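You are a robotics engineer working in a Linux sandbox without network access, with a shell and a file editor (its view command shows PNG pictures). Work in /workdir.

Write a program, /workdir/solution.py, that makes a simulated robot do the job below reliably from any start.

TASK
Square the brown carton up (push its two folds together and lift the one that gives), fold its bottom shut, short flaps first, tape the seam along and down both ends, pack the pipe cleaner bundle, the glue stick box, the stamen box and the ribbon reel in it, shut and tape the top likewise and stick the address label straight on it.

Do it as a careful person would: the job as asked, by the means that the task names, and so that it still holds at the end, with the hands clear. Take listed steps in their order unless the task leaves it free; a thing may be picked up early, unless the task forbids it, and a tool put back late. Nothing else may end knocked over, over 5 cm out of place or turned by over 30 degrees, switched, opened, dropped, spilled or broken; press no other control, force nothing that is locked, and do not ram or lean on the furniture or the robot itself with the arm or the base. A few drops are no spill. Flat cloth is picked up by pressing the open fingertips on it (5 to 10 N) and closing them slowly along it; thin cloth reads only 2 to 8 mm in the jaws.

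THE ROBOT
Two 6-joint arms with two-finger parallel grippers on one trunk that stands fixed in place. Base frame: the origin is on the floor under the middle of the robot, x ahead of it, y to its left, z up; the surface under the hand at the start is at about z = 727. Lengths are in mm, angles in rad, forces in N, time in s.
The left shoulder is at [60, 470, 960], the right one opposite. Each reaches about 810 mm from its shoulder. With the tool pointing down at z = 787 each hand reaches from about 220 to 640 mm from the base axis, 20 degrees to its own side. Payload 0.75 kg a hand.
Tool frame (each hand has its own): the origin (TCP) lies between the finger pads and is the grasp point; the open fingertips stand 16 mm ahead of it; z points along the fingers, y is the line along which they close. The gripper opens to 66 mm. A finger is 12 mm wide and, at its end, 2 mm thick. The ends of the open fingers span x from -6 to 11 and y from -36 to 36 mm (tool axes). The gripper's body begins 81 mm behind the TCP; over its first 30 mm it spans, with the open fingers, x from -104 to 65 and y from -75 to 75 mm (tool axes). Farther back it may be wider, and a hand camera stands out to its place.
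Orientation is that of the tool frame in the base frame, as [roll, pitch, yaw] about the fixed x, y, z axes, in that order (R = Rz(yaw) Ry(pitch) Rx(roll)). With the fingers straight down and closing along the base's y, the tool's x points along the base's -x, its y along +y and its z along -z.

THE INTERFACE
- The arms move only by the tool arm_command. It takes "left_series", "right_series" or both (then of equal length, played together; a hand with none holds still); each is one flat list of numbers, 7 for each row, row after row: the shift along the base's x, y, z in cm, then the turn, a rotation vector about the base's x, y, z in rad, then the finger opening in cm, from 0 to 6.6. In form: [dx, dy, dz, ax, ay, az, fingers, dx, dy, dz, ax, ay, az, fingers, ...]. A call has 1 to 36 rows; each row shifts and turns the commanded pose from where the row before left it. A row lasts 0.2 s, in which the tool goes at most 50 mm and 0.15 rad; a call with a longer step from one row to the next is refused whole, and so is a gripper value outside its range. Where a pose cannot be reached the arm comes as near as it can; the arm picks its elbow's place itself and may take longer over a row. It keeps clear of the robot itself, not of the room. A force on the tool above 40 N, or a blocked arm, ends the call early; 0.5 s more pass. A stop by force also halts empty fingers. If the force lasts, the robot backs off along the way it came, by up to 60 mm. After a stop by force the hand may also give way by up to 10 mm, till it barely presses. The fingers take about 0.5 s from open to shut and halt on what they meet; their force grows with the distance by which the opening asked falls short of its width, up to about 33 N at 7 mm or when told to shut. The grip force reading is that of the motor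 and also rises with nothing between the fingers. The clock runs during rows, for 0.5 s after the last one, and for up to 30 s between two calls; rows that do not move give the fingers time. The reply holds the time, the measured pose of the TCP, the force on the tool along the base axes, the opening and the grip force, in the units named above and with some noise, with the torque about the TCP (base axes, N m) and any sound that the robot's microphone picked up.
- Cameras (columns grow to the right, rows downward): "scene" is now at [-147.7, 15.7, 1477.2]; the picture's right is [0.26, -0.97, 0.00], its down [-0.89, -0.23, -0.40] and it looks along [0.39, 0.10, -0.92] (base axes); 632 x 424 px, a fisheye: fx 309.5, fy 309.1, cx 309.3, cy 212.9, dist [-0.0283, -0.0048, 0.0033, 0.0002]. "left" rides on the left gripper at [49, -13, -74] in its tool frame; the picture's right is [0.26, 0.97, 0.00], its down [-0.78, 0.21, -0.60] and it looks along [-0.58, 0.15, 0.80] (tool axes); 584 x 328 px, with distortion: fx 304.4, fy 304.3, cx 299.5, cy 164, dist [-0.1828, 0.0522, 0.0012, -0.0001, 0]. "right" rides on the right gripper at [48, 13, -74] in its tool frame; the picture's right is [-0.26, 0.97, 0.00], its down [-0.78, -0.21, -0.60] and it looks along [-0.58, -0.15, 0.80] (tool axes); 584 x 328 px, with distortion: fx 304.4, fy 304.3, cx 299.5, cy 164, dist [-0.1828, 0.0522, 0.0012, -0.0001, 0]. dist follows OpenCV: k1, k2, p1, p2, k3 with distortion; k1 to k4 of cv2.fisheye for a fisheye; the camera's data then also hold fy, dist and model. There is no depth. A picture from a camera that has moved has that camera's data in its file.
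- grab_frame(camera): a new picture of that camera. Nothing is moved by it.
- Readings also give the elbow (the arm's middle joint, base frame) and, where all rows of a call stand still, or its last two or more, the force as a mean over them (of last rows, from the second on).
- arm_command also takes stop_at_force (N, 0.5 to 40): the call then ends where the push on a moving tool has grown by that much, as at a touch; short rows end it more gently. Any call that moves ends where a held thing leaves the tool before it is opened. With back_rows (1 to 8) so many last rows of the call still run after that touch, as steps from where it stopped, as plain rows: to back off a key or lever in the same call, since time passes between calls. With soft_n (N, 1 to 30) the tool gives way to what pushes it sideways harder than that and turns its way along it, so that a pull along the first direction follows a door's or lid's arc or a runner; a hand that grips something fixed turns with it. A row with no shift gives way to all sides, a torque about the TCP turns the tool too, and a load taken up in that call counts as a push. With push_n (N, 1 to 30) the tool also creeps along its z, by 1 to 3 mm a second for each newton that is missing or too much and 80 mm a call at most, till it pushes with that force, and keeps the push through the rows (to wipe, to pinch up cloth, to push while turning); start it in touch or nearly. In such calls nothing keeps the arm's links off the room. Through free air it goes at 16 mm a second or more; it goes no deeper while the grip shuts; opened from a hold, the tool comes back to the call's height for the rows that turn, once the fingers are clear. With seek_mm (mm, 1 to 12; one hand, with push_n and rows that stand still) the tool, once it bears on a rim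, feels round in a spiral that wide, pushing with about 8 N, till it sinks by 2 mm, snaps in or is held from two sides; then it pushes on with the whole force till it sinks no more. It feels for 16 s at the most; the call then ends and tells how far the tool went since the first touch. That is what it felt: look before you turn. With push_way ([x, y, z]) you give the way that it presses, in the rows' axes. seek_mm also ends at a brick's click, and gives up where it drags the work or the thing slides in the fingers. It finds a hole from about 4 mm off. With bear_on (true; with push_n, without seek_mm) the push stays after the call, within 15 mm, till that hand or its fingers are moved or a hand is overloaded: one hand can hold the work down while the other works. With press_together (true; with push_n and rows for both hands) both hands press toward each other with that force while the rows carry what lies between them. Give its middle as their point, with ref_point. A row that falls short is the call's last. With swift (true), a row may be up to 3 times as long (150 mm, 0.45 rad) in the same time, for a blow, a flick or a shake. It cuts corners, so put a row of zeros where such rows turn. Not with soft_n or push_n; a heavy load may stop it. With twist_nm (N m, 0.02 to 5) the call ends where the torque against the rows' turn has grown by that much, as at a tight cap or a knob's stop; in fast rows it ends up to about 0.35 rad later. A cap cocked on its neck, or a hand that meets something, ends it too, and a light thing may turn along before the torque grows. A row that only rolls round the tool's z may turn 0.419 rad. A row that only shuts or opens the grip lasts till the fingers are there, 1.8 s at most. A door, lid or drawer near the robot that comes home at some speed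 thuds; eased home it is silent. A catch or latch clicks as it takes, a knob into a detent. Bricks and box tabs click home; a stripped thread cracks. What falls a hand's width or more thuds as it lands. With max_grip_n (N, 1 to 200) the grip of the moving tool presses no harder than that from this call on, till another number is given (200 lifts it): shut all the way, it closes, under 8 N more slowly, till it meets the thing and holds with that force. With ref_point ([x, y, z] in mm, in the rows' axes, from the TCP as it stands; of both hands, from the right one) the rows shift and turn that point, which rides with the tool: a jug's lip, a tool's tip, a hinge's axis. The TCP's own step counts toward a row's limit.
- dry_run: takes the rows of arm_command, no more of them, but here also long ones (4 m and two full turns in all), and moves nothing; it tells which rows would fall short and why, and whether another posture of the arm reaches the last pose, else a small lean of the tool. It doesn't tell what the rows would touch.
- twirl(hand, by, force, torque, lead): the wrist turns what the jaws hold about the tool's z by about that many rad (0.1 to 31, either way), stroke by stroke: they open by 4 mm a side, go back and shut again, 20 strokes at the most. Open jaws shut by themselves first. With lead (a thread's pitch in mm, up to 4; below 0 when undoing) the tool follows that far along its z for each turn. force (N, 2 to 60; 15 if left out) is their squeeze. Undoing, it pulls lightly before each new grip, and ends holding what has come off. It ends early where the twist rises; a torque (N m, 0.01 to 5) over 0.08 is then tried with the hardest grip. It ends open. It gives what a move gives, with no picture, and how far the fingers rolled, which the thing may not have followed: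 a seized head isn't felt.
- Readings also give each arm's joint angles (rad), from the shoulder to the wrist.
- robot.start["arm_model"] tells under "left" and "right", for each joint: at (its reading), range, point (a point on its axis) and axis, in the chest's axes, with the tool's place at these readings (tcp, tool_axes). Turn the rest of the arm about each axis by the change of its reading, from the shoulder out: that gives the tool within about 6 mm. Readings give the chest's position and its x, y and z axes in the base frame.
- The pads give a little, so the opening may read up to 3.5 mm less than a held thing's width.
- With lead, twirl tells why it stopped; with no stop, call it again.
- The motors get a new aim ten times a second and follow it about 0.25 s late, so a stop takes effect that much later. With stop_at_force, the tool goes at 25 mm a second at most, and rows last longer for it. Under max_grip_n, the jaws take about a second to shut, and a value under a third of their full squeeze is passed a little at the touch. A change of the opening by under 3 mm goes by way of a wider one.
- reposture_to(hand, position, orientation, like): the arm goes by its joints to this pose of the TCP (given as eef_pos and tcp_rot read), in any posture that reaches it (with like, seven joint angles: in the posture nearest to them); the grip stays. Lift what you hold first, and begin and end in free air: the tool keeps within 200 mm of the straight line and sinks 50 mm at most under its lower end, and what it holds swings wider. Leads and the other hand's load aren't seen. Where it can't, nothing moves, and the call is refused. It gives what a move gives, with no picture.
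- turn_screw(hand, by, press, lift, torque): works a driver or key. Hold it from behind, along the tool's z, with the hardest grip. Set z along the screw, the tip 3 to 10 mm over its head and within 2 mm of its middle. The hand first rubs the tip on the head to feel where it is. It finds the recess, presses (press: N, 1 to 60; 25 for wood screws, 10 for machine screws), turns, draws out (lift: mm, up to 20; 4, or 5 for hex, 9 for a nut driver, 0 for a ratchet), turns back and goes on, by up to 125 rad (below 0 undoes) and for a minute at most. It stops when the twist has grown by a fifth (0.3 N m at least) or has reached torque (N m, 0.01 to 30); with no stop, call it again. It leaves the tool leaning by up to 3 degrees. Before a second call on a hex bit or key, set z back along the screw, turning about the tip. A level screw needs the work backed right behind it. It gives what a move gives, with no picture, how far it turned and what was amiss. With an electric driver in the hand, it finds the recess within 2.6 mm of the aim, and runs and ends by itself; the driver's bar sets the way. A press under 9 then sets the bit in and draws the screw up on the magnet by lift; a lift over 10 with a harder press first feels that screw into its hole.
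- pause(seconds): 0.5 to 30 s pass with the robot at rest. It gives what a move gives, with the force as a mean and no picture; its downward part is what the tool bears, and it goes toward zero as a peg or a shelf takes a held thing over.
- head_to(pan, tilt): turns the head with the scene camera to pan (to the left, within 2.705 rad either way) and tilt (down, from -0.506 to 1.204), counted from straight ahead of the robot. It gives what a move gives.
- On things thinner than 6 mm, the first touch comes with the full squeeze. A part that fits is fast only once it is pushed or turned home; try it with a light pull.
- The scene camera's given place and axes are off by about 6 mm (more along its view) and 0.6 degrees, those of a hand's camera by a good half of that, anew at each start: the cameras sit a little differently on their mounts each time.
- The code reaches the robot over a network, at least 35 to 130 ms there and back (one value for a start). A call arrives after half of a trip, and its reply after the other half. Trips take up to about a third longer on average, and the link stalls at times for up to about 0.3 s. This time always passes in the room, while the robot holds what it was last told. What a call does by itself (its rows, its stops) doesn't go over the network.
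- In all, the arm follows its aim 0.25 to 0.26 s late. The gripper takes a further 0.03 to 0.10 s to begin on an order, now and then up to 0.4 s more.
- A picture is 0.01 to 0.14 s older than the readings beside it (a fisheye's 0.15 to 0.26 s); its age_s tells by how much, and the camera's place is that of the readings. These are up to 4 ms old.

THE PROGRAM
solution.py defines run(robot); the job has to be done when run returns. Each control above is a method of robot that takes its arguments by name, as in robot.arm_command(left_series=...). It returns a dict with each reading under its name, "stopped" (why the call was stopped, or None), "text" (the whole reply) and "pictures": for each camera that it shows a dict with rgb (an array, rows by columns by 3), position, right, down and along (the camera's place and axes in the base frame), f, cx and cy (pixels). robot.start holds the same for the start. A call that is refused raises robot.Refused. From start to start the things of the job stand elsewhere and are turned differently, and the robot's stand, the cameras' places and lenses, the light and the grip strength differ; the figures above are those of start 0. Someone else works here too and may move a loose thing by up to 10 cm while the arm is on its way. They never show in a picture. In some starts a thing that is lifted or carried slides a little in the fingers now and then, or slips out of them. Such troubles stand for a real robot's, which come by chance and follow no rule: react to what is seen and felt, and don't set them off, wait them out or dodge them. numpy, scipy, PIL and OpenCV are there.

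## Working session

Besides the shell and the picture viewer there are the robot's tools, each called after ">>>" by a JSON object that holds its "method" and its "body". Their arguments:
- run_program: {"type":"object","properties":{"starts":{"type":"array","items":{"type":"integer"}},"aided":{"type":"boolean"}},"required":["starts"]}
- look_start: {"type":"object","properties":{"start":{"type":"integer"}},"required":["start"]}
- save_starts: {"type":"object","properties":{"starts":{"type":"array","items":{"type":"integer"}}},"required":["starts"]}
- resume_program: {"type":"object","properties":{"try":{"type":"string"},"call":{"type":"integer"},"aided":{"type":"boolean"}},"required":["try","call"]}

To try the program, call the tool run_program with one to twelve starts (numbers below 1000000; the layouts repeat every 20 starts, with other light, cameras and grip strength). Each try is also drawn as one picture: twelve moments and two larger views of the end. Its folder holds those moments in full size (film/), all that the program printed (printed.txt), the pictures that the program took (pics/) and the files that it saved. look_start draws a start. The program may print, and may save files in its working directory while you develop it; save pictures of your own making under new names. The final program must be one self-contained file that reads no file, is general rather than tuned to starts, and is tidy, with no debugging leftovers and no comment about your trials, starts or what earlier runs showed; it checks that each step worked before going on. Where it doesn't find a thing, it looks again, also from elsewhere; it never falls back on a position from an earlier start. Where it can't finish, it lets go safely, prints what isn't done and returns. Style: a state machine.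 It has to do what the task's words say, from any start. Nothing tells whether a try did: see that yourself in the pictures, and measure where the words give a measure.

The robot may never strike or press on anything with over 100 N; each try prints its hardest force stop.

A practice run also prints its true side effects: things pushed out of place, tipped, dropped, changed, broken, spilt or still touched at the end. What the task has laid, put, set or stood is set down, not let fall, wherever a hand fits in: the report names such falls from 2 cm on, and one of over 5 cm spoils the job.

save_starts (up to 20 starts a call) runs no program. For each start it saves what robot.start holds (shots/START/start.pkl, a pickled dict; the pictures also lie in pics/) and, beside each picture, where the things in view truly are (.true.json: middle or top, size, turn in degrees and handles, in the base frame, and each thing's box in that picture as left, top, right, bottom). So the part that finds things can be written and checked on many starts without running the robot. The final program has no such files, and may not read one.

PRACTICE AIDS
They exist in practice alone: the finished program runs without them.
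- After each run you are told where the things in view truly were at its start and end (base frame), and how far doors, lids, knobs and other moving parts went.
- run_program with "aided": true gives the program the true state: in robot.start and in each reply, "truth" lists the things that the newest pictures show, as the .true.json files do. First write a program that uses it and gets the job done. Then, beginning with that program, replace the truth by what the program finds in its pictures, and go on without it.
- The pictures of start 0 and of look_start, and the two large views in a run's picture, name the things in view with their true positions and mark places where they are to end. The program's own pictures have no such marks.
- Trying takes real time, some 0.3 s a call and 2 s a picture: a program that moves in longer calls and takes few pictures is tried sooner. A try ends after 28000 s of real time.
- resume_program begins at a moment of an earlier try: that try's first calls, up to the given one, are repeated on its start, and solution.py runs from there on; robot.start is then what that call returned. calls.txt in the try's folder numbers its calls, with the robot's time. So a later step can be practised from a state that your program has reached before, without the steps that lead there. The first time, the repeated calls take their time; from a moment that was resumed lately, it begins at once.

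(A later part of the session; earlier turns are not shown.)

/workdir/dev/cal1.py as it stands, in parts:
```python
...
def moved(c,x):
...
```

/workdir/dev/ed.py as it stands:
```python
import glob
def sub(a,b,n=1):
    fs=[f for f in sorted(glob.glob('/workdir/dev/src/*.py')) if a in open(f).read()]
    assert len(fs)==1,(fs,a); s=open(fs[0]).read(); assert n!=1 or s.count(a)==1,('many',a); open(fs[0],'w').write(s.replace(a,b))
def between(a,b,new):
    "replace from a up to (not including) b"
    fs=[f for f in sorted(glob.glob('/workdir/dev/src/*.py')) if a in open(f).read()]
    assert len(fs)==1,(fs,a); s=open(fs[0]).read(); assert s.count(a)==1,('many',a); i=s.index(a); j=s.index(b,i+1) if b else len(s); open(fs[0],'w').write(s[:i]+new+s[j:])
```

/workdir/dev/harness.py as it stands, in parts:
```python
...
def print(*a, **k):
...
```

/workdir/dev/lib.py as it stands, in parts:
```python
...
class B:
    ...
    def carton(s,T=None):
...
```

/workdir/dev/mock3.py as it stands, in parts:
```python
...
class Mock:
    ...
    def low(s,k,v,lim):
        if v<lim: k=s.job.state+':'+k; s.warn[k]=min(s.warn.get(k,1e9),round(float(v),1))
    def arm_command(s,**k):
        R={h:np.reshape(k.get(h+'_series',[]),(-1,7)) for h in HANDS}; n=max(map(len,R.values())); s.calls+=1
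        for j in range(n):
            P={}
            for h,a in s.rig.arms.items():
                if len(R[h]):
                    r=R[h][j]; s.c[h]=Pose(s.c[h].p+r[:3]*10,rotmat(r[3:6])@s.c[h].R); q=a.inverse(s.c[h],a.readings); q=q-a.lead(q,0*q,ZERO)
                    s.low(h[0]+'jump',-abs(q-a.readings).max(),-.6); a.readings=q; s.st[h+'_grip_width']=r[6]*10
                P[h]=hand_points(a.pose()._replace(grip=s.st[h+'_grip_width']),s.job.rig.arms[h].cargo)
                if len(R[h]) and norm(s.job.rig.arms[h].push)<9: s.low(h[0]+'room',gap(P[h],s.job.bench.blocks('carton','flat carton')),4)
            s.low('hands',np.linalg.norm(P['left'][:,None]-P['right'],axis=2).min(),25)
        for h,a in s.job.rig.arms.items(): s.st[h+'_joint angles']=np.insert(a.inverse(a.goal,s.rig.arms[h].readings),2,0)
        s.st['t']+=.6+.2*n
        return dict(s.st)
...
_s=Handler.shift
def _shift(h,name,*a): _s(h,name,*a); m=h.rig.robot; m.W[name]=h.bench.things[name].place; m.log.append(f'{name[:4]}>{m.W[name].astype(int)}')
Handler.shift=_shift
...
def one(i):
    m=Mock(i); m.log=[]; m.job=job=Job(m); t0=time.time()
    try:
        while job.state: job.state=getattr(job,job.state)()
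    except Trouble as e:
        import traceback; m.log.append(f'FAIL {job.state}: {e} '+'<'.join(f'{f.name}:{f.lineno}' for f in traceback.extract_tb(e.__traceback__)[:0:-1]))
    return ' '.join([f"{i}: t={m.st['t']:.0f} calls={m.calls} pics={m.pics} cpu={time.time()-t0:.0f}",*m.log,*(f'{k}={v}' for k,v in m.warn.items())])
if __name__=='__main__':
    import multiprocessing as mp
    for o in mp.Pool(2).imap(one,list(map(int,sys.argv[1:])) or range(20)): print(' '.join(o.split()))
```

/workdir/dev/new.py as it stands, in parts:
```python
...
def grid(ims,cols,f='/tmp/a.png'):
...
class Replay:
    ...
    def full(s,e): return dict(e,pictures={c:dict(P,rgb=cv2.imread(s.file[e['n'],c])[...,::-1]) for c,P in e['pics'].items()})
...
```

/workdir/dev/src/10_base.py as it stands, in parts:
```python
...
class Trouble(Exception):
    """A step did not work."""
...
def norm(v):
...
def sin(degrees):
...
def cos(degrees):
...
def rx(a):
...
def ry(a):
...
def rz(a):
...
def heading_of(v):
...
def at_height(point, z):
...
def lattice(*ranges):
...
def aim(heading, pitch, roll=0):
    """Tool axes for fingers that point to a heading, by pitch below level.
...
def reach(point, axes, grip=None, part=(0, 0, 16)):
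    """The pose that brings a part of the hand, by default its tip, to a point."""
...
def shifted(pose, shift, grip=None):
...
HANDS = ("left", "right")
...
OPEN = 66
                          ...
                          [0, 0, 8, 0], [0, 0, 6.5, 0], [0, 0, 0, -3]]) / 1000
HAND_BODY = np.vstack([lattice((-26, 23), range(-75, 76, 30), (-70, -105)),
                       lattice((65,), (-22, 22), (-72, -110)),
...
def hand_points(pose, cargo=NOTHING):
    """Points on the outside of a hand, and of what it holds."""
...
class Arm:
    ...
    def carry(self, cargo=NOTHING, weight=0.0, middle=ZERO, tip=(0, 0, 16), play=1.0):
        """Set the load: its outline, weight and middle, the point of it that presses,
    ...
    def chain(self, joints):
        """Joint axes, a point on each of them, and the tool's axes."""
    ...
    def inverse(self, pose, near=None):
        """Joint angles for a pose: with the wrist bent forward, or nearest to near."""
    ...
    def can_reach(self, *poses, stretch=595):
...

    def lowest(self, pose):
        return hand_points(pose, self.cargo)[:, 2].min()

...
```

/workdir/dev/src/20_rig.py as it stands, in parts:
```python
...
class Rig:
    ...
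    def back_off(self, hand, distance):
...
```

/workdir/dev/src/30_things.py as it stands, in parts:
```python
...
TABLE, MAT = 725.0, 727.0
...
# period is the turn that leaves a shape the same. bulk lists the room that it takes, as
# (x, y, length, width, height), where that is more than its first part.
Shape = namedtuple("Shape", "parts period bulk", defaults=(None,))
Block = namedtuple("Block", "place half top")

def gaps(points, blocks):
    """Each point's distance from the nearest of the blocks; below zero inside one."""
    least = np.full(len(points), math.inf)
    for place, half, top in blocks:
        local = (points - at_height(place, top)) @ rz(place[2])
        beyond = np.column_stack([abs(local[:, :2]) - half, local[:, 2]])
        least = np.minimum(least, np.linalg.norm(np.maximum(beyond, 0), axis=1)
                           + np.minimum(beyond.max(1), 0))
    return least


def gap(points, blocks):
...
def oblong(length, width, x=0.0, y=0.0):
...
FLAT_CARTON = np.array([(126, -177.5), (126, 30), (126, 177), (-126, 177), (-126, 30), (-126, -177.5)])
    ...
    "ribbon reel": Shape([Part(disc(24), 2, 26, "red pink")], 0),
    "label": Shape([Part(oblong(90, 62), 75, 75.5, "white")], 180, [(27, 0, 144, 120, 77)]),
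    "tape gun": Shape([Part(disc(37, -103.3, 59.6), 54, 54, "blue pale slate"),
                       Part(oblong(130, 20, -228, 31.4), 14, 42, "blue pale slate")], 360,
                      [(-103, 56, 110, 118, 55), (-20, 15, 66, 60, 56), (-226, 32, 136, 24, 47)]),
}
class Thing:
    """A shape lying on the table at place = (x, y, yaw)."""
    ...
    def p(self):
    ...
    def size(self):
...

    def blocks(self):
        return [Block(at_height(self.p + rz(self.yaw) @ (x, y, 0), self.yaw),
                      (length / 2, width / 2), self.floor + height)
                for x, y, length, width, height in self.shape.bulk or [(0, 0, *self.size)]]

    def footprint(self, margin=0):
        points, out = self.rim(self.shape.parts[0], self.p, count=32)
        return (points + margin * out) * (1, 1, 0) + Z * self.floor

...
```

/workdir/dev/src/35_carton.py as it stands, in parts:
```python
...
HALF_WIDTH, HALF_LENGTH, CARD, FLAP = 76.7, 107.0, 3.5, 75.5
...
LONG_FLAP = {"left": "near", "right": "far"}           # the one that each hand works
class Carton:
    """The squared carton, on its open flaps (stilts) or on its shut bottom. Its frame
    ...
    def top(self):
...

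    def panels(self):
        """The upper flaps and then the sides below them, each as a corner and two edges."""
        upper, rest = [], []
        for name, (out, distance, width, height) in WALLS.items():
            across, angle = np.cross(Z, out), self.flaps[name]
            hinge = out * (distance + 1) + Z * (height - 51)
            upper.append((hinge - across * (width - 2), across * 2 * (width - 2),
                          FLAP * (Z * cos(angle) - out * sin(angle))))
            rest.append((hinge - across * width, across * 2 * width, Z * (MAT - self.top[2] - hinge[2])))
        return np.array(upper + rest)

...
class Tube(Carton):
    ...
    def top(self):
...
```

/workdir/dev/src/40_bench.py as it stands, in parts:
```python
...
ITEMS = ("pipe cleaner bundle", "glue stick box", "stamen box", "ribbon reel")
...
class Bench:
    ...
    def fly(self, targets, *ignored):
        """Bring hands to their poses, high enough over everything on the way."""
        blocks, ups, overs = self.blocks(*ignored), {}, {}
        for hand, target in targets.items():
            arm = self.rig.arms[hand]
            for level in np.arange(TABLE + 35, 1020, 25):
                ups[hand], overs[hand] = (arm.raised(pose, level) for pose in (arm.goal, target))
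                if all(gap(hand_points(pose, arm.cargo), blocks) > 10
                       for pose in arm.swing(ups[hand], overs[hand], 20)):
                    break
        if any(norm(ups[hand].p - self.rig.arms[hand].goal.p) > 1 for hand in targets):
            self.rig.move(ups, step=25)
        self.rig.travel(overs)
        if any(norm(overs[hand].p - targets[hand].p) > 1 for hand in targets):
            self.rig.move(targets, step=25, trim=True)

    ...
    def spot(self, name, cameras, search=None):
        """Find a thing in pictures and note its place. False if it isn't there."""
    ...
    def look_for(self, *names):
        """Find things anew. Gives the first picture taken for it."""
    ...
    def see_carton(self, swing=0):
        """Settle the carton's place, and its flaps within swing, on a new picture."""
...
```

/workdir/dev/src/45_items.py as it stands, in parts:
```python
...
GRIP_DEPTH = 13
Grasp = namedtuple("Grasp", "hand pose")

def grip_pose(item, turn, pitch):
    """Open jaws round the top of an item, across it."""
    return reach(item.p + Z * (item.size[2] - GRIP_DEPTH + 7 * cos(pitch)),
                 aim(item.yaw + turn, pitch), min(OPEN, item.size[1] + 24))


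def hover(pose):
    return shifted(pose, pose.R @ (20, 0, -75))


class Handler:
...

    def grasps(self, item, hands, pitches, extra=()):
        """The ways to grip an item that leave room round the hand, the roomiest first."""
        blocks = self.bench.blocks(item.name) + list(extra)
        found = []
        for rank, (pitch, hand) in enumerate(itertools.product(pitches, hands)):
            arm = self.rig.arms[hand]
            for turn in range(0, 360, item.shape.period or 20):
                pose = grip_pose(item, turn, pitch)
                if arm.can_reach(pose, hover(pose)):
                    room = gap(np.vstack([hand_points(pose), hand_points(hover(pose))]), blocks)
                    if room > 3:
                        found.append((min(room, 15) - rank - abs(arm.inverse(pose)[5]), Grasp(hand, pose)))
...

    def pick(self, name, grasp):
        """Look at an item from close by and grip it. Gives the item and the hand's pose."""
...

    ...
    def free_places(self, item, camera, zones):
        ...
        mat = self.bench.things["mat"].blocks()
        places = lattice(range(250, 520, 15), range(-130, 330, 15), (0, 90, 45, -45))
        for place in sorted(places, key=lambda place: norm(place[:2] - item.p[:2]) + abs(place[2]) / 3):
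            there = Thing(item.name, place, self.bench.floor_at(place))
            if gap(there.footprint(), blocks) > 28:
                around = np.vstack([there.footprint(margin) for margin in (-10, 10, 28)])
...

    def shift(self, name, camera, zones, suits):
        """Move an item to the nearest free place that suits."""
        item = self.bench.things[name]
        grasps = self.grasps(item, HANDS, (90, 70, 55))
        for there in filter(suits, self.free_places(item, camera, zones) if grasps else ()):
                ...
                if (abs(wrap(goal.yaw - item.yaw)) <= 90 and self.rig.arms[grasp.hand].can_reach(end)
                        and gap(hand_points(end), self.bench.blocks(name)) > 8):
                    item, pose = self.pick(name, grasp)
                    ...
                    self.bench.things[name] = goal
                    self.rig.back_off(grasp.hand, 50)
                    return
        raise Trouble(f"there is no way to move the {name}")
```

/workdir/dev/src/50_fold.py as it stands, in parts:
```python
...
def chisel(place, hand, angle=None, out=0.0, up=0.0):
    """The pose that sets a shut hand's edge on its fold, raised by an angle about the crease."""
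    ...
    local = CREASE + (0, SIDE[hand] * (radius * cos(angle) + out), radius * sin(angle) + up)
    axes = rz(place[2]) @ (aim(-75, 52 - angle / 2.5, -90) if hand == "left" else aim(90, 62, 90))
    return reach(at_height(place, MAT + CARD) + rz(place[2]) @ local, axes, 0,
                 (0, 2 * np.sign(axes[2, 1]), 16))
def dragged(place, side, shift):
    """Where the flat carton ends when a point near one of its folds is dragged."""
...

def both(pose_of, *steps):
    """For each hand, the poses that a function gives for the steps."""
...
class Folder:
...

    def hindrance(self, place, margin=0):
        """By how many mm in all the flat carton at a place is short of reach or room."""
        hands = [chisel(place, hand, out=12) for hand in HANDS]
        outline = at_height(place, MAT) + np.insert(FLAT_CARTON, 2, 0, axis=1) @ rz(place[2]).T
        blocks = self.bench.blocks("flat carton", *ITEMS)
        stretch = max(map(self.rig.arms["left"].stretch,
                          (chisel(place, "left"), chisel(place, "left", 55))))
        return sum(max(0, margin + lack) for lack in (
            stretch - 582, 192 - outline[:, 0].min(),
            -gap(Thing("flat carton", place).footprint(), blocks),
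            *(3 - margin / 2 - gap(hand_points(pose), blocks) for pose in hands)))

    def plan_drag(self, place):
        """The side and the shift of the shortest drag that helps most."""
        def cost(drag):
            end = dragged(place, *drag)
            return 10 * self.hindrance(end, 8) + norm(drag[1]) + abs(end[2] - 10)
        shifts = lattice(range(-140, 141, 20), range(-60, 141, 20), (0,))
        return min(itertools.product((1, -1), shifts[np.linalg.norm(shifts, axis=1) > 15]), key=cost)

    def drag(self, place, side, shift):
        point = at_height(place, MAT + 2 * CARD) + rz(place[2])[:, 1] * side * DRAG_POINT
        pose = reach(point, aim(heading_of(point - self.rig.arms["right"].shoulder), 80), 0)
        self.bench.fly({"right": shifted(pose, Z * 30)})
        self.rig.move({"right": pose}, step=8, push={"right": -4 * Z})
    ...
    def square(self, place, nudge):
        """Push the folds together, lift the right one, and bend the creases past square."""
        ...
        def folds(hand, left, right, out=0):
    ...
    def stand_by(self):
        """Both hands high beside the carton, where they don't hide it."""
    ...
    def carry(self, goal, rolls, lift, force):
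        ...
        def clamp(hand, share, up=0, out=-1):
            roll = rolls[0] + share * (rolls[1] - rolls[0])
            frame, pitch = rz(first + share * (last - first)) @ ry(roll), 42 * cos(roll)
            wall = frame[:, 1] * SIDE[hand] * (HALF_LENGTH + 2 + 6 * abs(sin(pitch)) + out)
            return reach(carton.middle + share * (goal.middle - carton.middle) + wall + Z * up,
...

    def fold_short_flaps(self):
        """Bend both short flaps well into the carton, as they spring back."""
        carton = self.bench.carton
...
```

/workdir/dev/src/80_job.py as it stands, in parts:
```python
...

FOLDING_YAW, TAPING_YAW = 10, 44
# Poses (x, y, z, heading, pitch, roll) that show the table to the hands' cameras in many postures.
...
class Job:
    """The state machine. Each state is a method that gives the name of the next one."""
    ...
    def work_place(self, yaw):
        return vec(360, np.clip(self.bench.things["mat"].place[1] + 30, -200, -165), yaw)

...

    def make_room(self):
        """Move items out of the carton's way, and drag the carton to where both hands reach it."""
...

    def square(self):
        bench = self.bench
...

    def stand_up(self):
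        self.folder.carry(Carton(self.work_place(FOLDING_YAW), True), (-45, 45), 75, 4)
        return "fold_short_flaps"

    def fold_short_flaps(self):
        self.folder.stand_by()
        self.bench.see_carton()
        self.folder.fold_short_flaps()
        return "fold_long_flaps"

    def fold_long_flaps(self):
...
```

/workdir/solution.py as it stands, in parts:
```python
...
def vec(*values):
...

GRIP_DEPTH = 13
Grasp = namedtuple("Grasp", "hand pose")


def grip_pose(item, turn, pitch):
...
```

```bash
cd /workdir/dev; python3 - <<'E'
from ed import *
sub('range(-75, 76, 30), (-70, -105))','range(-75, 76, 30), (-80, -105))')
sub('''    axes = rz(place[2]) @ (aim(-75, 52 - angle / 2.5, -90) if hand == "left" else aim(90, 62, 90))
''','''    axes = (aim(np.clip(-80, place[2] - 100, place[2] - 75), 52 - angle / 2.5, -90) if hand == "left"
            else aim(place[2] + 90, 64, 90))
''')
between('''    def blocks(self):
        spread''','    def panels','''    def blocks(self):
        spread = FLAP * sin(max(0, -min(self.flaps.values())))
        return [Block(self.place, (HALF_WIDTH + CARD + wider, HALF_LENGTH + CARD),
                      self.top[2] + CARD + FLAP * max(cos(self.flaps[name]) for name in names))
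                for wider, names in ((0, HANDS), (spread, LONG_FLAP.values()))]

''')
between('    def hindrance','    def drag(','''    def hindrance(self, place, margin=0):
        """By how many mm in all the flat carton at a place is short of reach or room."""
        outline = at_height(place, MAT) + np.insert(FLAT_CARTON, 2, 0, axis=1) @ rz(place[2]).T
        blocks = self.bench.blocks("flat carton", *ITEMS)
        stretch = max(self.rig.arms["left"].stretch(chisel(place, "left", angle)) for angle in (0, 55))
        return sum(max(0, lack) for lack in (
            margin + stretch - 585, margin + 192 - outline[:, 0].min(),
            margin - gap(Thing("flat carton", place).footprint(), blocks),
            *(3 - gap(hand_points(chisel(place, hand, out=12 + margin)), blocks) for hand in HANDS)))

    def plan_drag(self, place):
        """The side and the shift of a short drag that helps most and meets few items."""
        items = [self.bench.things[name].footprint() for name in ITEMS]

        def cost(drag):
            end = dragged(place, *drag)
            met = sum(gap(item, squaring_room(place, end)) < 8 for item in items)
            return 20 * self.hindrance(end, 8) + norm(drag[1]) + abs(end[2] - 5) + 120 * met

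        shifts = lattice(range(-140, 141, 20), range(-60, 141, 20), (0,))
        return min(itertools.product((1, -1), shifts[np.linalg.norm(shifts, axis=1) > 15]), key=cost)

''')
sub('''def both(''','''def squaring_room(start, end):
    """The room for dragging the flat carton, and for the left hand at its fold."""
    room = [Block(end + rz(end[2]) @ (-4, 200, 0), (20, 24), 900)]
    if norm(end - start):
        room += [Block(on_way, (126, 180), 900) for on_way in ((start + end) / 2, end)]
    return room


def both(''')
between('    def make_room','    def square(self)','''    def clear(self, camera, zones, for_good):
        """Move one item that is in the zones or, for good, one that the hands could not
        pick up beside the open carton. False if there is none."""
        opened = Carton(self.work_place(FOLDING_YAW), False, {"near": -50, "far": -50})
        work = [Block(self.work_place(yaw), (HALF_WIDTH + 8, HALF_LENGTH + 8), 900)
                for yaw in np.linspace(FOLDING_YAW, TAPING_YAW, 3)]

        def handy(item):
            return gap(item.footprint(), work) > 8 and self.handler.grasps(item, opened.blocks())

        for name in self.loose:
            item = self.bench.things[name]
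            if gap(item.footprint(), zones) < 8 or for_good and not handy(item):
                self.handler.shift(name, camera, zones, handy)
                return True
        return False

    def make_room(self):
        """Drag the flat carton to where both hands reach its folds."""
        camera = self.bench.look_for("flat carton", *ITEMS)
        place = self.bench.things["flat carton"].place
        drag = self.folder.plan_drag(place) if self.folder.hindrance(place) else None
        if self.clear(camera, squaring_room(place, dragged(place, *drag) if drag else place), False):
            return "make_room"
        if drag:
            self.folder.drag(place, *drag)
            return "make_room"
        return "square"

''')
between('    def stand_up','    def fold_short_flaps(self):\n        self.folder','''    def stand_up(self):
        """Stand the squared carton up at the work place, its bottom on top."""
        if self.clear(self.bench.look_for(*ITEMS), [], True):
            return "stand_up"
        self.folder.stand_by()
        self.bench.see_carton()
        self.folder.carry(Carton(self.work_place(FOLDING_YAW), True), (-8, 82), 75, 4)
        return "fold_short_flaps"

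''')
sub('FOLDING_YAW, TAPING_YAW = 10, 44','FOLDING_YAW, TAPING_YAW = 3, 44')
sub('-200, -165), yaw)','-200, -155), yaw)')
between('def grip_pose','def hover','''def grip_pose(item, turn, pitch, play):
    """Open jaws round the top of an item, across it."""
    return reach(item.p + Z * (item.size[2] - GRIP_DEPTH + 7 * cos(pitch)),
                 aim(item.yaw + turn, pitch), min(OPEN, item.size[1] + play))


''')
between('    def grasps','    def pick','''    def grasps(self, item, extra=(), hands=HANDS, pitches=(90, 70, 55)):
        """The ways to grip an item that leave room round the hand, the best first."""
        blocks = self.bench.blocks(item.name, *["carton"] * bool(extra)) + list(extra)
        found = []
        for play, pitch, hand, turn in itertools.product((24, 12), pitches, hands,
                                                         range(0, 360, item.shape.period or 30)):
            arm, pose = self.rig.arms[hand], grip_pose(item, turn, pitch, play)
            if arm.can_reach(pose, hover(pose)):
                room = gap(np.vstack([hand_points(pose), hand_points(hover(pose))]), blocks)
                if room > 3:
                    merit = min(room, play / 2) + pitch / 20 - abs(arm.inverse(pose)[5])
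                    found.append((merit, Grasp(hand, pose)))
        return [grasp for _, grasp in sorted(found, key=lambda entry: -entry[0])]

''')
sub('self.grasps(item, HANDS, (90, 70, 55))','self.grasps(item)')
sub('lattice(range(250, 520, 15), range(-130, 330, 15), (0, 90, 45, -45))','lattice(range(250, 580, 15), range(-560, 330, 15), (0, 90, 45, -45))')
sub('if gap(there.footprint(), blocks) > 28:','if gap(there.footprint(), blocks) > 22:')
s=open('mock3.py').read()
s=s.replace("s.st[h+'_grip_width']=r[6]*10","s.st[h+'_grip_width']=r[6]*10 or 45*s.job.rig.arms[h].loaded; s.low(h[0]+'j5',np.degrees(q[4]),4)")
s=s.replace("s.job.bench.blocks('carton','flat carton')),4)","s.job.bench.blocks('carton','flat carton',*[n for n,t in s.job.bench.things.items() if n in ITEMS and norm(t.p-a.pose().p)<45])),2)")
s=s.replace("        while job.state: job.state=getattr(job,job.state)()","        for _ in range(45):\n            if job.state: job.state=getattr(job,job.state)()").replace("print(' '.join(o.split()))","o=' '.join(o.split()); print(o if len(o)<420 else o[:200]+' ... '+o[-200:])")
open('mock3.py','w').write(s)
E
export OMP_NUM_THREADS=1 OPENBLAS_NUM_THREADS=1; timeout 500 python3 mock3.py
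```

```text
0: t=613 calls=318 pics=62 cpu=28 drag-1[140 0]>[ 427 -270 -10] drag1[-60 0]>[ 391 -272 0] drag1[-20 0]>[ 379 -272 3] drag-1[ 0 20]>[ 379 -252 3] drag1[ 0 -20]>[ 380 -272 4] drag-1[ 0 20]>[ 379 -252 4 ... 1[ 0 -20]>[ 380 -272 5] drag1[ 0 20]>[ 379 -252 4] drag1[ 0 -20]>[ 380 -272 5] drag1[ 0 20]>[ 379 -252 4] drag1[ 0 -20]>[ 380 -272 5] drag1[ 0 20]>[ 379 -252 4] make_room:rroom=-3.6 make_room:rj5=-0.1
1: t=274 calls=105 pics=31 cpu=8 pipe>[340 100 0] drag1[-140 60]>[ 399 -292 4] ribb>[295 -50 270]
2: t=315 calls=132 pics=35 cpu=14 pipe>[355 115 45] stam>[ 265 -485 0] drag1[-60 100]>[ 352 -195 -11] drag-1[20 0]>[ 365 -194 -7] drag1[-20 0]>[ 353 -194 -4] drag1[-20 0]>[ 341 -195 0] drag-1[ 0 -20]>[ 341 -215 0] turn_for_taping:rroom=-14.5
3: t=243 calls=95 pics=29 cpu=7 drag1[ 0 40]>[ 448 -232 -3] drag1[-20 0]>[ 436 -232 0] drag1[-20 0]>[ 425 -232 3]
4: t=212 calls=81 pics=27 cpu=6 drag-1[20 0]>[ 464 -178 20] make_room:rroom=0.9 turn_for_taping:lj5=-24.6 turn_for_taping:ljump=-1.6
5: t=99 calls=31 pics=22 cpu=3 drag1[-60 40]>[ 434 -268 4] FAIL stand_up: there is no way to move the pipe cleaner bundle shift:97<_shift:49<clear:81<stand_up:113
6: t=626 calls=321 pics=63 cpu=46 pipe>[ 265 -515 135] drag1[-60 40]>[ 403 -283 4] drag-1[ 0 20]>[ 402 -263 4] drag1[ 0 -20]>[ 403 -283 4] drag-1[ 0 20]>[ 402 -263 5] drag1[ 0 20]>[ 401 -243 4] drag1[ ... -263 4] drag1[ 0 -20]>[ 403 -283 5] drag1[ 0 20]>[ 402 -263 4] drag1[ 0 -20]>[ 403 -283 5] drag1[ 0 20]>[ 402 -263 4] drag1[ 0 -20]>[ 403 -283 5] drag1[ 0 20]>[ 402 -263 4] drag1[ 0 -20]>[ 403 -283 5]
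7: t=98 calls=31 pics=22 cpu=3 drag1[-40 60]>[ 374 -314 16] FAIL stand_up: there is no way to move the pipe cleaner bundle shift:97<_shift:49<clear:81<stand_up:113 make_room:lroom=-0.5
8: t=88 calls=25 pics=22 cpu=3 FAIL stand_up: the left arm would run into a joint's stop move:131<travel:175<fly:52<carry:135<stand_up:117 make_room:lroom=0.0
9: t=315 calls=143 pics=36 cpu=14 pipe>[460 175 180] drag-1[20 0]>[ 344 -280 3] drag-1[ 0 20]>[ 344 -260 3] drag1[ 0 -20]>[ 344 -280 3] drag-1[ 0 20]>[ 344 -260 4] drag1[ 0 -20]>[ 344 -280 4] drag-1[ 0 20]>[ 344 -260 4] drag-1[ 0 20]>[ 343 -240 4] drag-1[ 0 20]>[ 342 -220 5] make_room:lroom=1.0 turn_for_taping:rroom=-14.5
10: t=616 calls=317 pics=62 cpu=28 drag1[-80 0]>[ 418 -276 6] drag-1[-20 0]>[ 406 -276 3] drag1[-20 0]>[ 394 -275 6] drag1[20 0]>[ 406 -276 3] drag1[-20 0]>[ 394 -275 6] drag1[20 0]>[ 406 -276 3] drag ... ]>[ 394 -275 6] drag1[20 0]>[ 406 -276 3] drag1[-20 0]>[ 394 -275 6] drag1[20 0]>[ 406 -276 3] drag1[-20 0]>[ 394 -275 6] drag1[20 0]>[ 406 -276 3] drag1[-20 0]>[ 394 -275 6] drag1[20 0]>[ 406 -276 3]
11: t=215 calls=81 pics=27 cpu=6 drag1[ 0 20]>[ 447 -139 20] turn_for_taping:lj5=-24.6 turn_for_taping:ljump=-1.6
12: t=84 calls=24 pics=21 cpu=2 FAIL stand_up: there is no way to move the ribbon reel shift:97<_shift:49<clear:81<stand_up:113
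13: t=240 calls=93 pics=29 cpu=6 drag1[-100 0]>[ 438 -277 12] pipe>[310 -5 0]
14: t=236 calls=93 pics=29 cpu=8 pipe>[400 130 225] drag-1[20 40]>[ 351 -291 -7]
15: t=215 calls=81 pics=27 cpu=6 drag1[ 0 40]>[ 379 -234 9]
16: t=214 calls=81 pics=27 cpu=5 drag1[-20 0]>[ 421 -179 3] turn_for_taping:lj5=-24.6 turn_for_taping:ljump=-1.6
17: t=238 calls=92 pics=29 cpu=7 pipe>[265 -5 270] drag1[-40 40]>[ 408 -289 6]
18: t=267 calls=105 pics=31 cpu=7 pipe>[280 70 0] drag1[-40 40]>[ 350 -310 -4] stam>[265 -35 0]
19: t=94 calls=31 pics=22 cpu=2 drag-1[-20 -20]>[ 370 -224 0] FAIL stand_up: there is no way to move the pipe cleaner bundle shift:97<_shift:49<clear:81<stand_up:113 make_room:lroom=-2.2
```

```bash
cd /workdir/dev; cat > t4.py <<'E'
__name__='x'; exec(open('/workdir/dev/mock3.py').read())
def plan(b,extra=(),pts=()):
    im=np.full((300,560,3),255,np.uint8); U=lambda P:np.column_stack([(380-P[:,1])/2,(740-P[:,0])/2]).astype(np.int32)
    for bl,col in [(x,(200,200,255)) for x in b.things['mat'].blocks()]+[(x,(0,0,0)) for x in b.blocks()]+[(x,(255,0,0)) for x in extra]:
        cv2.polylines(im,[U(at_height(bl.place,0)+np.insert(oblong(*np.multiply(bl.half,2)),2,0,1)@rz(bl.place[2]).T)],True,col)
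    for P in pts:
        for u in U(P): cv2.circle(im,tuple(map(int,u)),1,(0,150,0),-1)
    return im
ims=[]
for i in (0,2,5,6,7,12):
    m=Mock(i); m.job=job=Job(m); b=job.bench
    for n in ['mat',*m.W]: b.spot(n,[])
    place=m.W['flat carton']; blocks=b.blocks('flat carton',*ITEMS); P=[hand_points(chisel(place,h,out=12)) for h in HANDS]
    print(i,[round(job.rig.arms['left'].stretch(chisel(place,'left',a))) for a in(0,55)],[(round(gap(p,blocks)),p[gaps(p,blocks).argmin()].round()) for p in P])
    ims.append(plan(b,Carton(job.work_place(3),False,{'near':-50,'far':-50}).blocks(),P))
grid(ims,2)
E
python3 t4.py
```

```text
0 [640, 637] [(-28, array([457.,  -8., 759.])), (-29, array([ 152., -532.,  788.]))]
2 [629, 630] [(-17, array([467.,  26., 778.])), (24, array([ 203., -497.,  838.]))]
5 [623, 638] [(11, array([576., -16., 805.])), (-7, array([ 457., -540.,  767.]))]
6 [614, 632] [(-13, array([464.,   5., 778.])), (8, array([ 433., -628.,  788.]))]
7 [612, 646] [(22, array([449., -86., 805.])), (-13, array([ 464., -602.,  767.]))]
12 [525, 549] [(53, array([466.,  47., 835.])), (18, array([ 393., -577.,  788.]))]
```

View /tmp/a.png

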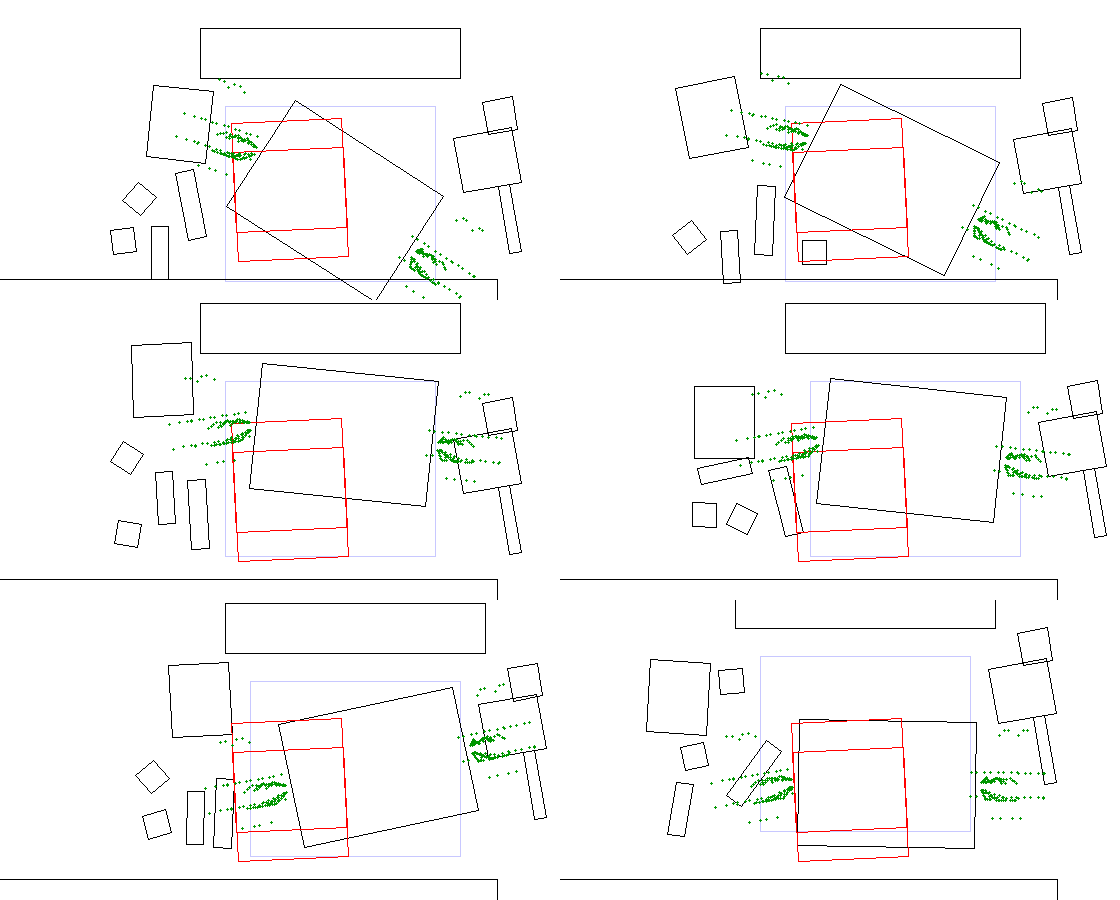

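```bash
cd /workdir/dev; python3 - <<'E'
from ed import *
sub('52 - angle / 2.5','56 - angle / 2.3')
sub('''            frame, pitch = rz(first + share * (last - first)) @ ry(roll), 42 * cos(roll)
''','''            yaw = first + min(1, 3 * share) * (last - first) if np.ptp(rolls) else first + share * (last - first)
            frame, pitch = rz(yaw) @ ry(roll), np.interp(yaw, (5, 20), (44, 66)) * cos(roll)
''')
sub('''    def lowest(self''','''    def points(self, pose):
        """Points on the hand, on what it holds and under the forearm."""
        axes, joints, _ = self.chain(self.inverse(pose))
        forearm = np.linspace(joints[2], joints[3], 8)[2:, None] + np.outer((-28, 28), axes[1]) - 28 * Z
        return np.vstack([hand_points(pose, self.cargo), *forearm])

    def lowest(self''')
sub('gap(hand_points(pose, arm.cargo), blocks) > 10','gap(arm.points(pose), blocks) > 10')
between('def grip_pose','def hover','''def grip_pose(item, turn, pitch, lean, play):
    """Open jaws round the top of an item, across it."""
    return reach(item.p + Z * max(item.size[2] - GRIP_DEPTH + 6 * cos(pitch), 5 + abs(lean) / 3),
                 rz(item.yaw + turn) @ rx(lean) @ aim(0, pitch), min(OPEN, item.size[1] + play))


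''')
between('    def grasps','    def pick','''    def grasps(self, item, extra=(), hands=HANDS, pitches=(90, 70, 55, 45)):
        """The ways to grip an item that leave room round the hand, the best first."""
        blocks = self.bench.blocks(item.name, *["carton"] * bool(extra)) + list(extra)
        for leans, play in itertools.product(((0,), (-13, 13)), (24, 12)):
            found = []
            for pitch, hand, lean, turn in itertools.product(pitches, hands, leans,
                                                             range(0, 360, item.shape.period or 30)):
                arm, pose = self.rig.arms[hand], grip_pose(item, turn, pitch, lean, play)
                if arm.can_reach(pose, hover(pose)):
                    room = gap(np.vstack([arm.points(pose), hand_points(hover(pose))]), blocks)
                    if room > 3:
                        merit = min(room, 12) + pitch / 10 - abs(arm.inverse(pose)[5])
                        found.append((merit, Grasp(hand, pose)))
            yield from (grasp for _, grasp in sorted(found, key=lambda entry: -entry[0]))

''')
sub('grasps = self.grasps(item)','grasps = list(self.grasps(item))')
sub('and self.handler.grasps(item, opened.blocks())','and any(self.handler.grasps(item, opened.blocks()))')
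sub('gap(hand_points(end), self.bench.blocks(name)) > 8','gap(self.rig.arms[grasp.hand].points(end), self.bench.blocks(name)) > 8')
sub('''                    self.rig.back_off(grasp.hand, 50)
                    return
        raise Trouble(f"there is no way to move the {name}")
''','''                    self.rig.back_off(grasp.hand, 50)
                    return True
        return False
''')
sub('"""Move an item to the nearest free place that suits."""','"""Move an item to the nearest free place that suits. False if there is no way to."""')
sub('''    def clear(self, camera, zones, for_good):
        """Move one item that is in the zones or, for good, one that the hands could not
        pick up beside the open carton. False if there is none."""''','''    def clear(self, camera, zones=()):
        """Move one item that is in the zones, or that no hand could pick up beside the
        open carton. False if none was moved."""''')
between('        for name in self.loose:\n            item = self.bench.things[name]\n            if gap','    def make_room','''        return any(self.handler.shift(item.name, camera, zones, handy)
                   for item in map(self.bench.things.get, self.loose)
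                   if gap(item.footprint(), zones) < 8 or not handy(item))

''')
sub('if drag else place), False):','if drag else place)):')
sub('self.bench.look_for(*ITEMS), [], True)','self.bench.look_for(*ITEMS))')
E
export OMP_NUM_THREADS=1 OPENBLAS_NUM_THREADS=1; timeout 550 python3 mock3.py
```

```text
0: t=230 calls=89 pics=28 cpu=6 drag-1[120 20]>[ 418 -253 -15] drag1[-60 0]>[ 382 -257 -4] make_room:rroom=-3.6 make_room:rj5=-0.2
1: t=262 calls=104 pics=29 cpu=8 pipe>[400 85 0] ribb>[295 -50 0] drag1[-140 60]>[ 399 -292 4]
2: t=262 calls=103 pics=29 cpu=8 pipe>[355 115 45] stam>[325 190 0] drag1[-60 100]>[ 352 -195 -11]
3: t=215 calls=81 pics=27 cpu=6 drag1[ 0 40]>[ 448 -232 -3] make_room:lroom=1.8
4: t=211 calls=81 pics=27 cpu=5 drag-1[20 0]>[ 464 -178 20] make_room:rroom=0.9
5: t=216 calls=81 pics=27 cpu=6 drag1[-40 60]>[ 446 -249 1] make_room:lroom=1.8
6: t=234 calls=92 pics=28 cpu=8 pipe>[340 160 180] glue>[398 50 -78] drag1[-60 40]>[ 403 -283 4] glue>[398 50 -78] glue>[398 50 -78] make_room:lroom=2.0
7: t=235 calls=92 pics=28 cpu=6 pipe>[310 145 0] drag1[-40 60]>[ 374 -314 16]
8: t=199 calls=74 pics=26 cpu=4
9: t=220 calls=86 pics=27 cpu=7 pipe>[460 160 180]
10: t=216 calls=81 pics=27 cpu=4 drag1[-80 0]>[ 418 -276 6] make_room:lroom=2.0
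11: t=214 calls=81 pics=27 cpu=5 drag1[ 0 20]>[ 447 -139 20]
12: t=201 calls=74 pics=26 cpu=4 ribb>[577 37 5] ribb>[577 37 5]
13: t=217 calls=81 pics=27 cpu=6 drag1[-120 0]>[ 426 -275 15]
14: t=232 calls=92 pics=28 cpu=5 pipe>[400 85 180] drag-1[20 40]>[ 351 -291 -7]
15: t=214 calls=81 pics=27 cpu=4 drag1[ 0 40]>[ 379 -234 9]
16: t=199 calls=74 pics=26 cpu=5
17: t=233 calls=91 pics=28 cpu=5 pipe>[265 -5 270] drag1[-20 60]>[ 420 -269 3]
18: t=232 calls=92 pics=28 cpu=7 pipe>[280 70 0] drag1[-40 40]>[ 350 -310 -4]
19: t=211 calls=81 pics=27 cpu=4 drag-1[-20 -20]>[ 370 -224 0] make_room:lroom=-0.4
```

```bash
cd /workdir/dev; python3 - <<'E'
from ed import *
sub('Block = namedtuple("Block", "place half top")','Block = namedtuple("Block", "place half top bottom", defaults=(0,))')
between('    for place, half, top in blocks','        least = np.minimum','''    for place, half, top, bottom in blocks:
        local = (points - at_height(place, (top + bottom) / 2)) @ rz(place[2])
        beyond = abs(local) - (*half, (top - bottom) / 2)
''')
sub('(x, y, length, width, height), where','(x, y, length, width, low, high), where')
sub('[(27, 0, 144, 120, 77)]','\n                   [(38, 0, 120, 120, -50, 76), (-33, 0, 24, 62, 62, 76)]')
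sub('[(-103, 56, 110, 118, 55), (-20, 15, 66, 60, 56), (-226, 32, 136, 24, 47)]','[(-103, 56, 104, 114, -50, 55), (-20, 15, 66, 60, -50, 57), (-226, 32, 136, 24, -50, 47)]')
between('''                      (length / 2, width / 2), self.floor + height)''','    def footprint','''                      (length / 2, width / 2), self.floor + high, self.floor + low)
                for x, y, length, width, low, high
                in self.shape.bulk or [(0, 0, *self.size[:2], -50, self.size[2])]]

''')
sub('''        pose = reach(point, aim(heading_of(point - self.rig.arms["right"].shoulder), 80), 0)
''','''        arm, blocks = self.rig.arms["right"], self.bench.blocks("flat carton")
        pose = max((reach(point, aim(heading, 85), 0) for heading in (40, 0, 90)),
                   key=lambda pose: min(20, *(gap(arm.points(shifted(pose, k * shift)), blocks) for k in (0, 1))))
''')
s=open('mock3.py').read()
s=s.replace("def _shift(h,name,*a): _s(h,name,*a); m=h.rig.robot; m.W[name]=h.bench.things[name].place; m.log.append(f'{name[:4]}>{m.W[name].astype(int)}')","def _shift(h,name,*a): r=_s(h,name,*a); m=h.rig.robot; m.W[name]=h.bench.things[name].place; m.log.append(f'{name[:4]}>{m.W[name].astype(int) if r else None}'); return r")
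s=s.replace("k=s.job.state+':'+k;","k=[f.name for f in traceback.extract_stack() if 'src/' in f.filename and 'rig' not in f.filename and f.name not in('fly','<genexpr>')][-1]+':'+k;").replace("MATY=","import traceback\nMATY=")
open('mock3.py','w').write(s)
E
cat > t4b.py <<'E'
__name__='x'; exec(open('/workdir/dev/mock3.py').read())
for i,n in ((12,'ribbon reel'),(6,'glue stick box')):
    m=Mock(i); m.job=job=Job(m); b=job.bench
    for k in ['mat',*m.W]: b.spot(k,[])
    print(len(list(job.handler.grasps(b.things[n]))))
    if i==12:
        a=job.rig.arms['right']; p=grip_pose(b.things[n],30,45,0,24); print(a.can_reach(p),a.can_reach(hover(p)),a.stretch(p),[round(gap(a.points(p),[x])) for x in b.blocks(n)])
E
python3 t4b.py;  timeout 550 python3 mock3.py 0 3 4 6 12 19
```

```text
0
False True 577.8168980674875 [170, 81, 59, 13, 53, 33, 125, 58, 370, 463, 419]
1
0: t=229 calls=88 pics=28 cpu=7 drag-1[120 20]>[ 418 -253 -15] drag1[-60 0]>[ 382 -257 -4]
3: t=216 calls=81 pics=27 cpu=4 drag1[ 0 40]>[ 448 -232 -3]
4: t=212 calls=81 pics=27 cpu=4 drag-1[20 0]>[ 464 -178 20] square:rroom=0.7
6: t=238 calls=93 pics=29 cpu=9 pipe>[340 160 180] glue>None drag1[-60 40]>[ 403 -283 4] glue>None glue>None
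12: t=201 calls=74 pics=26 cpu=3 ribb>None ribb>None
19: t=211 calls=81 pics=27 cpu=4 drag-1[-20 -20]>[ 370 -224 0] square:lroom=-0.4
```

```bash
cd /workdir/dev; python3 - <<'E'
from ed import *
sub('pitches=(90, 70, 55, 45)','pitches=(90, 70, 52, 39)')
sub('''        stretch = max(self.rig.arms["left"].stretch(chisel(place, "left", angle)) for angle in (0, 55))
''','''        beyond = max(self.rig.arms["left"].stretch(chisel(place, "left", angle)) - most
                     for angle, most in ((0, 572), (55, 588)))
''')
sub('margin + stretch - 585','margin + beyond')
E
cat > t4b.py <<'E'
__name__='x'; exec(open('/workdir/dev/mock3.py').read())
i,n=6,'glue stick box'
m=Mock(i); m.job=job=Job(m); b=job.bench
for k in ['mat',*m.W]: b.spot(k,[])
print(list(b.things))
for h,turn,pitch,lean in itertools.product(['left'],[0],(90,70,52,39),(0,13,-13)):
    a=job.rig.arms[h]; p=grip_pose(b.things[n],turn,pitch,lean,12); P=a.points(p); print(h,pitch,lean,a.can_reach(p),a.can_reach(hover(p)),round(gap(P,b.blocks(n))),P[gaps(P,b.blocks(n)).argmin()],round(gap(hand_points(hover(p)),b.blocks(n))))
E
python3 t4b.py;  timeout 550 python3 mock3.py 6 12
```

```text
['mat', 'flat carton', 'label', 'pipe cleaner bundle', 'glue stick box', 'stamen box', 'ribbon reel', 'tape gun']
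left 90 0 True True -4 [450.   45.7 796. ] 3
left 90 13 True True -2 [431.6  45.2 788.9] 22
left 90 -13 True True -14 [463.3  48.5 787.4] -1
left 70 0 True True -2 [442.3  66.2 789.2] 13
left 70 13 True True -3 [427.9  61.2 790.1] 23
left 70 -13 True True -12 [458.7  71.6 788.5] 10
left 52 0 True True 1 [438.7  83.1 786. ] 30
left 52 13 True True -3 [426.   80.5 795.8] 20
left 52 -13 True True -7 [453.1  91.2 782.8] 20
left 39 0 True True 1 [334.6 107.6 753.7] 22
left 39 13 False False -3 [331.7 107.  741.9] 17
left 39 -13 True True -3 [448.7 103.6 775.2] 29
6: t=238 calls=93 pics=29 cpu=8 pipe>[340 160 180] glue>None drag1[-60 40]>[ 403 -283 4] glue>None glue>None
12: t=222 calls=85 pics=28 cpu=6 ribb>[550 25 0]
```

```bash
cd /workdir/dev; python3 - <<'E'
from ed import *
between('def grip_pose','def hover','''def grip_pose(item, turn, pitch, lean, play, back):
    """Open jaws across the top of an item, back of its middle by a share of its overlength."""
    length, width, height = item.size
    frame = rz(item.yaw + turn)
    tip = vec(back * (width - length), 0, max(height - GRIP_DEPTH + 6 * cos(pitch), 5 + abs(lean) / 3))
    return reach(item.p + frame @ tip, frame @ rx(lean) @ aim(0, pitch), min(OPEN, width + play))


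''')
sub('''GRIP_DEPTH = 13
''','''GRIP_DEPTH = 13
# Sideways leans, the jaws' play and the share off the middle, from the plain grip to the cramped one.
GRIP_STYLES = (((0,), 24, 0), ((0,), 12, 0), ((-13, 13), 24, 0), ((-13, 13), 12, 0), ((0, -13, 13), 12, 0.4))
''')
sub('for leans, play in itertools.product(((0,), (-13, 13)), (24, 12)):','for leans, play, back in GRIP_STYLES:')
sub('grip_pose(item, turn, pitch, lean, play)\n','grip_pose(item, turn, pitch, lean, play, back)\n')
E
python3 mock3.py 6; ./bld
```

```text
6: t=238 calls=93 pics=29 cpu=5 pipe>[340 160 180] drag1[-60 40]>[ 403 -283 4]
```

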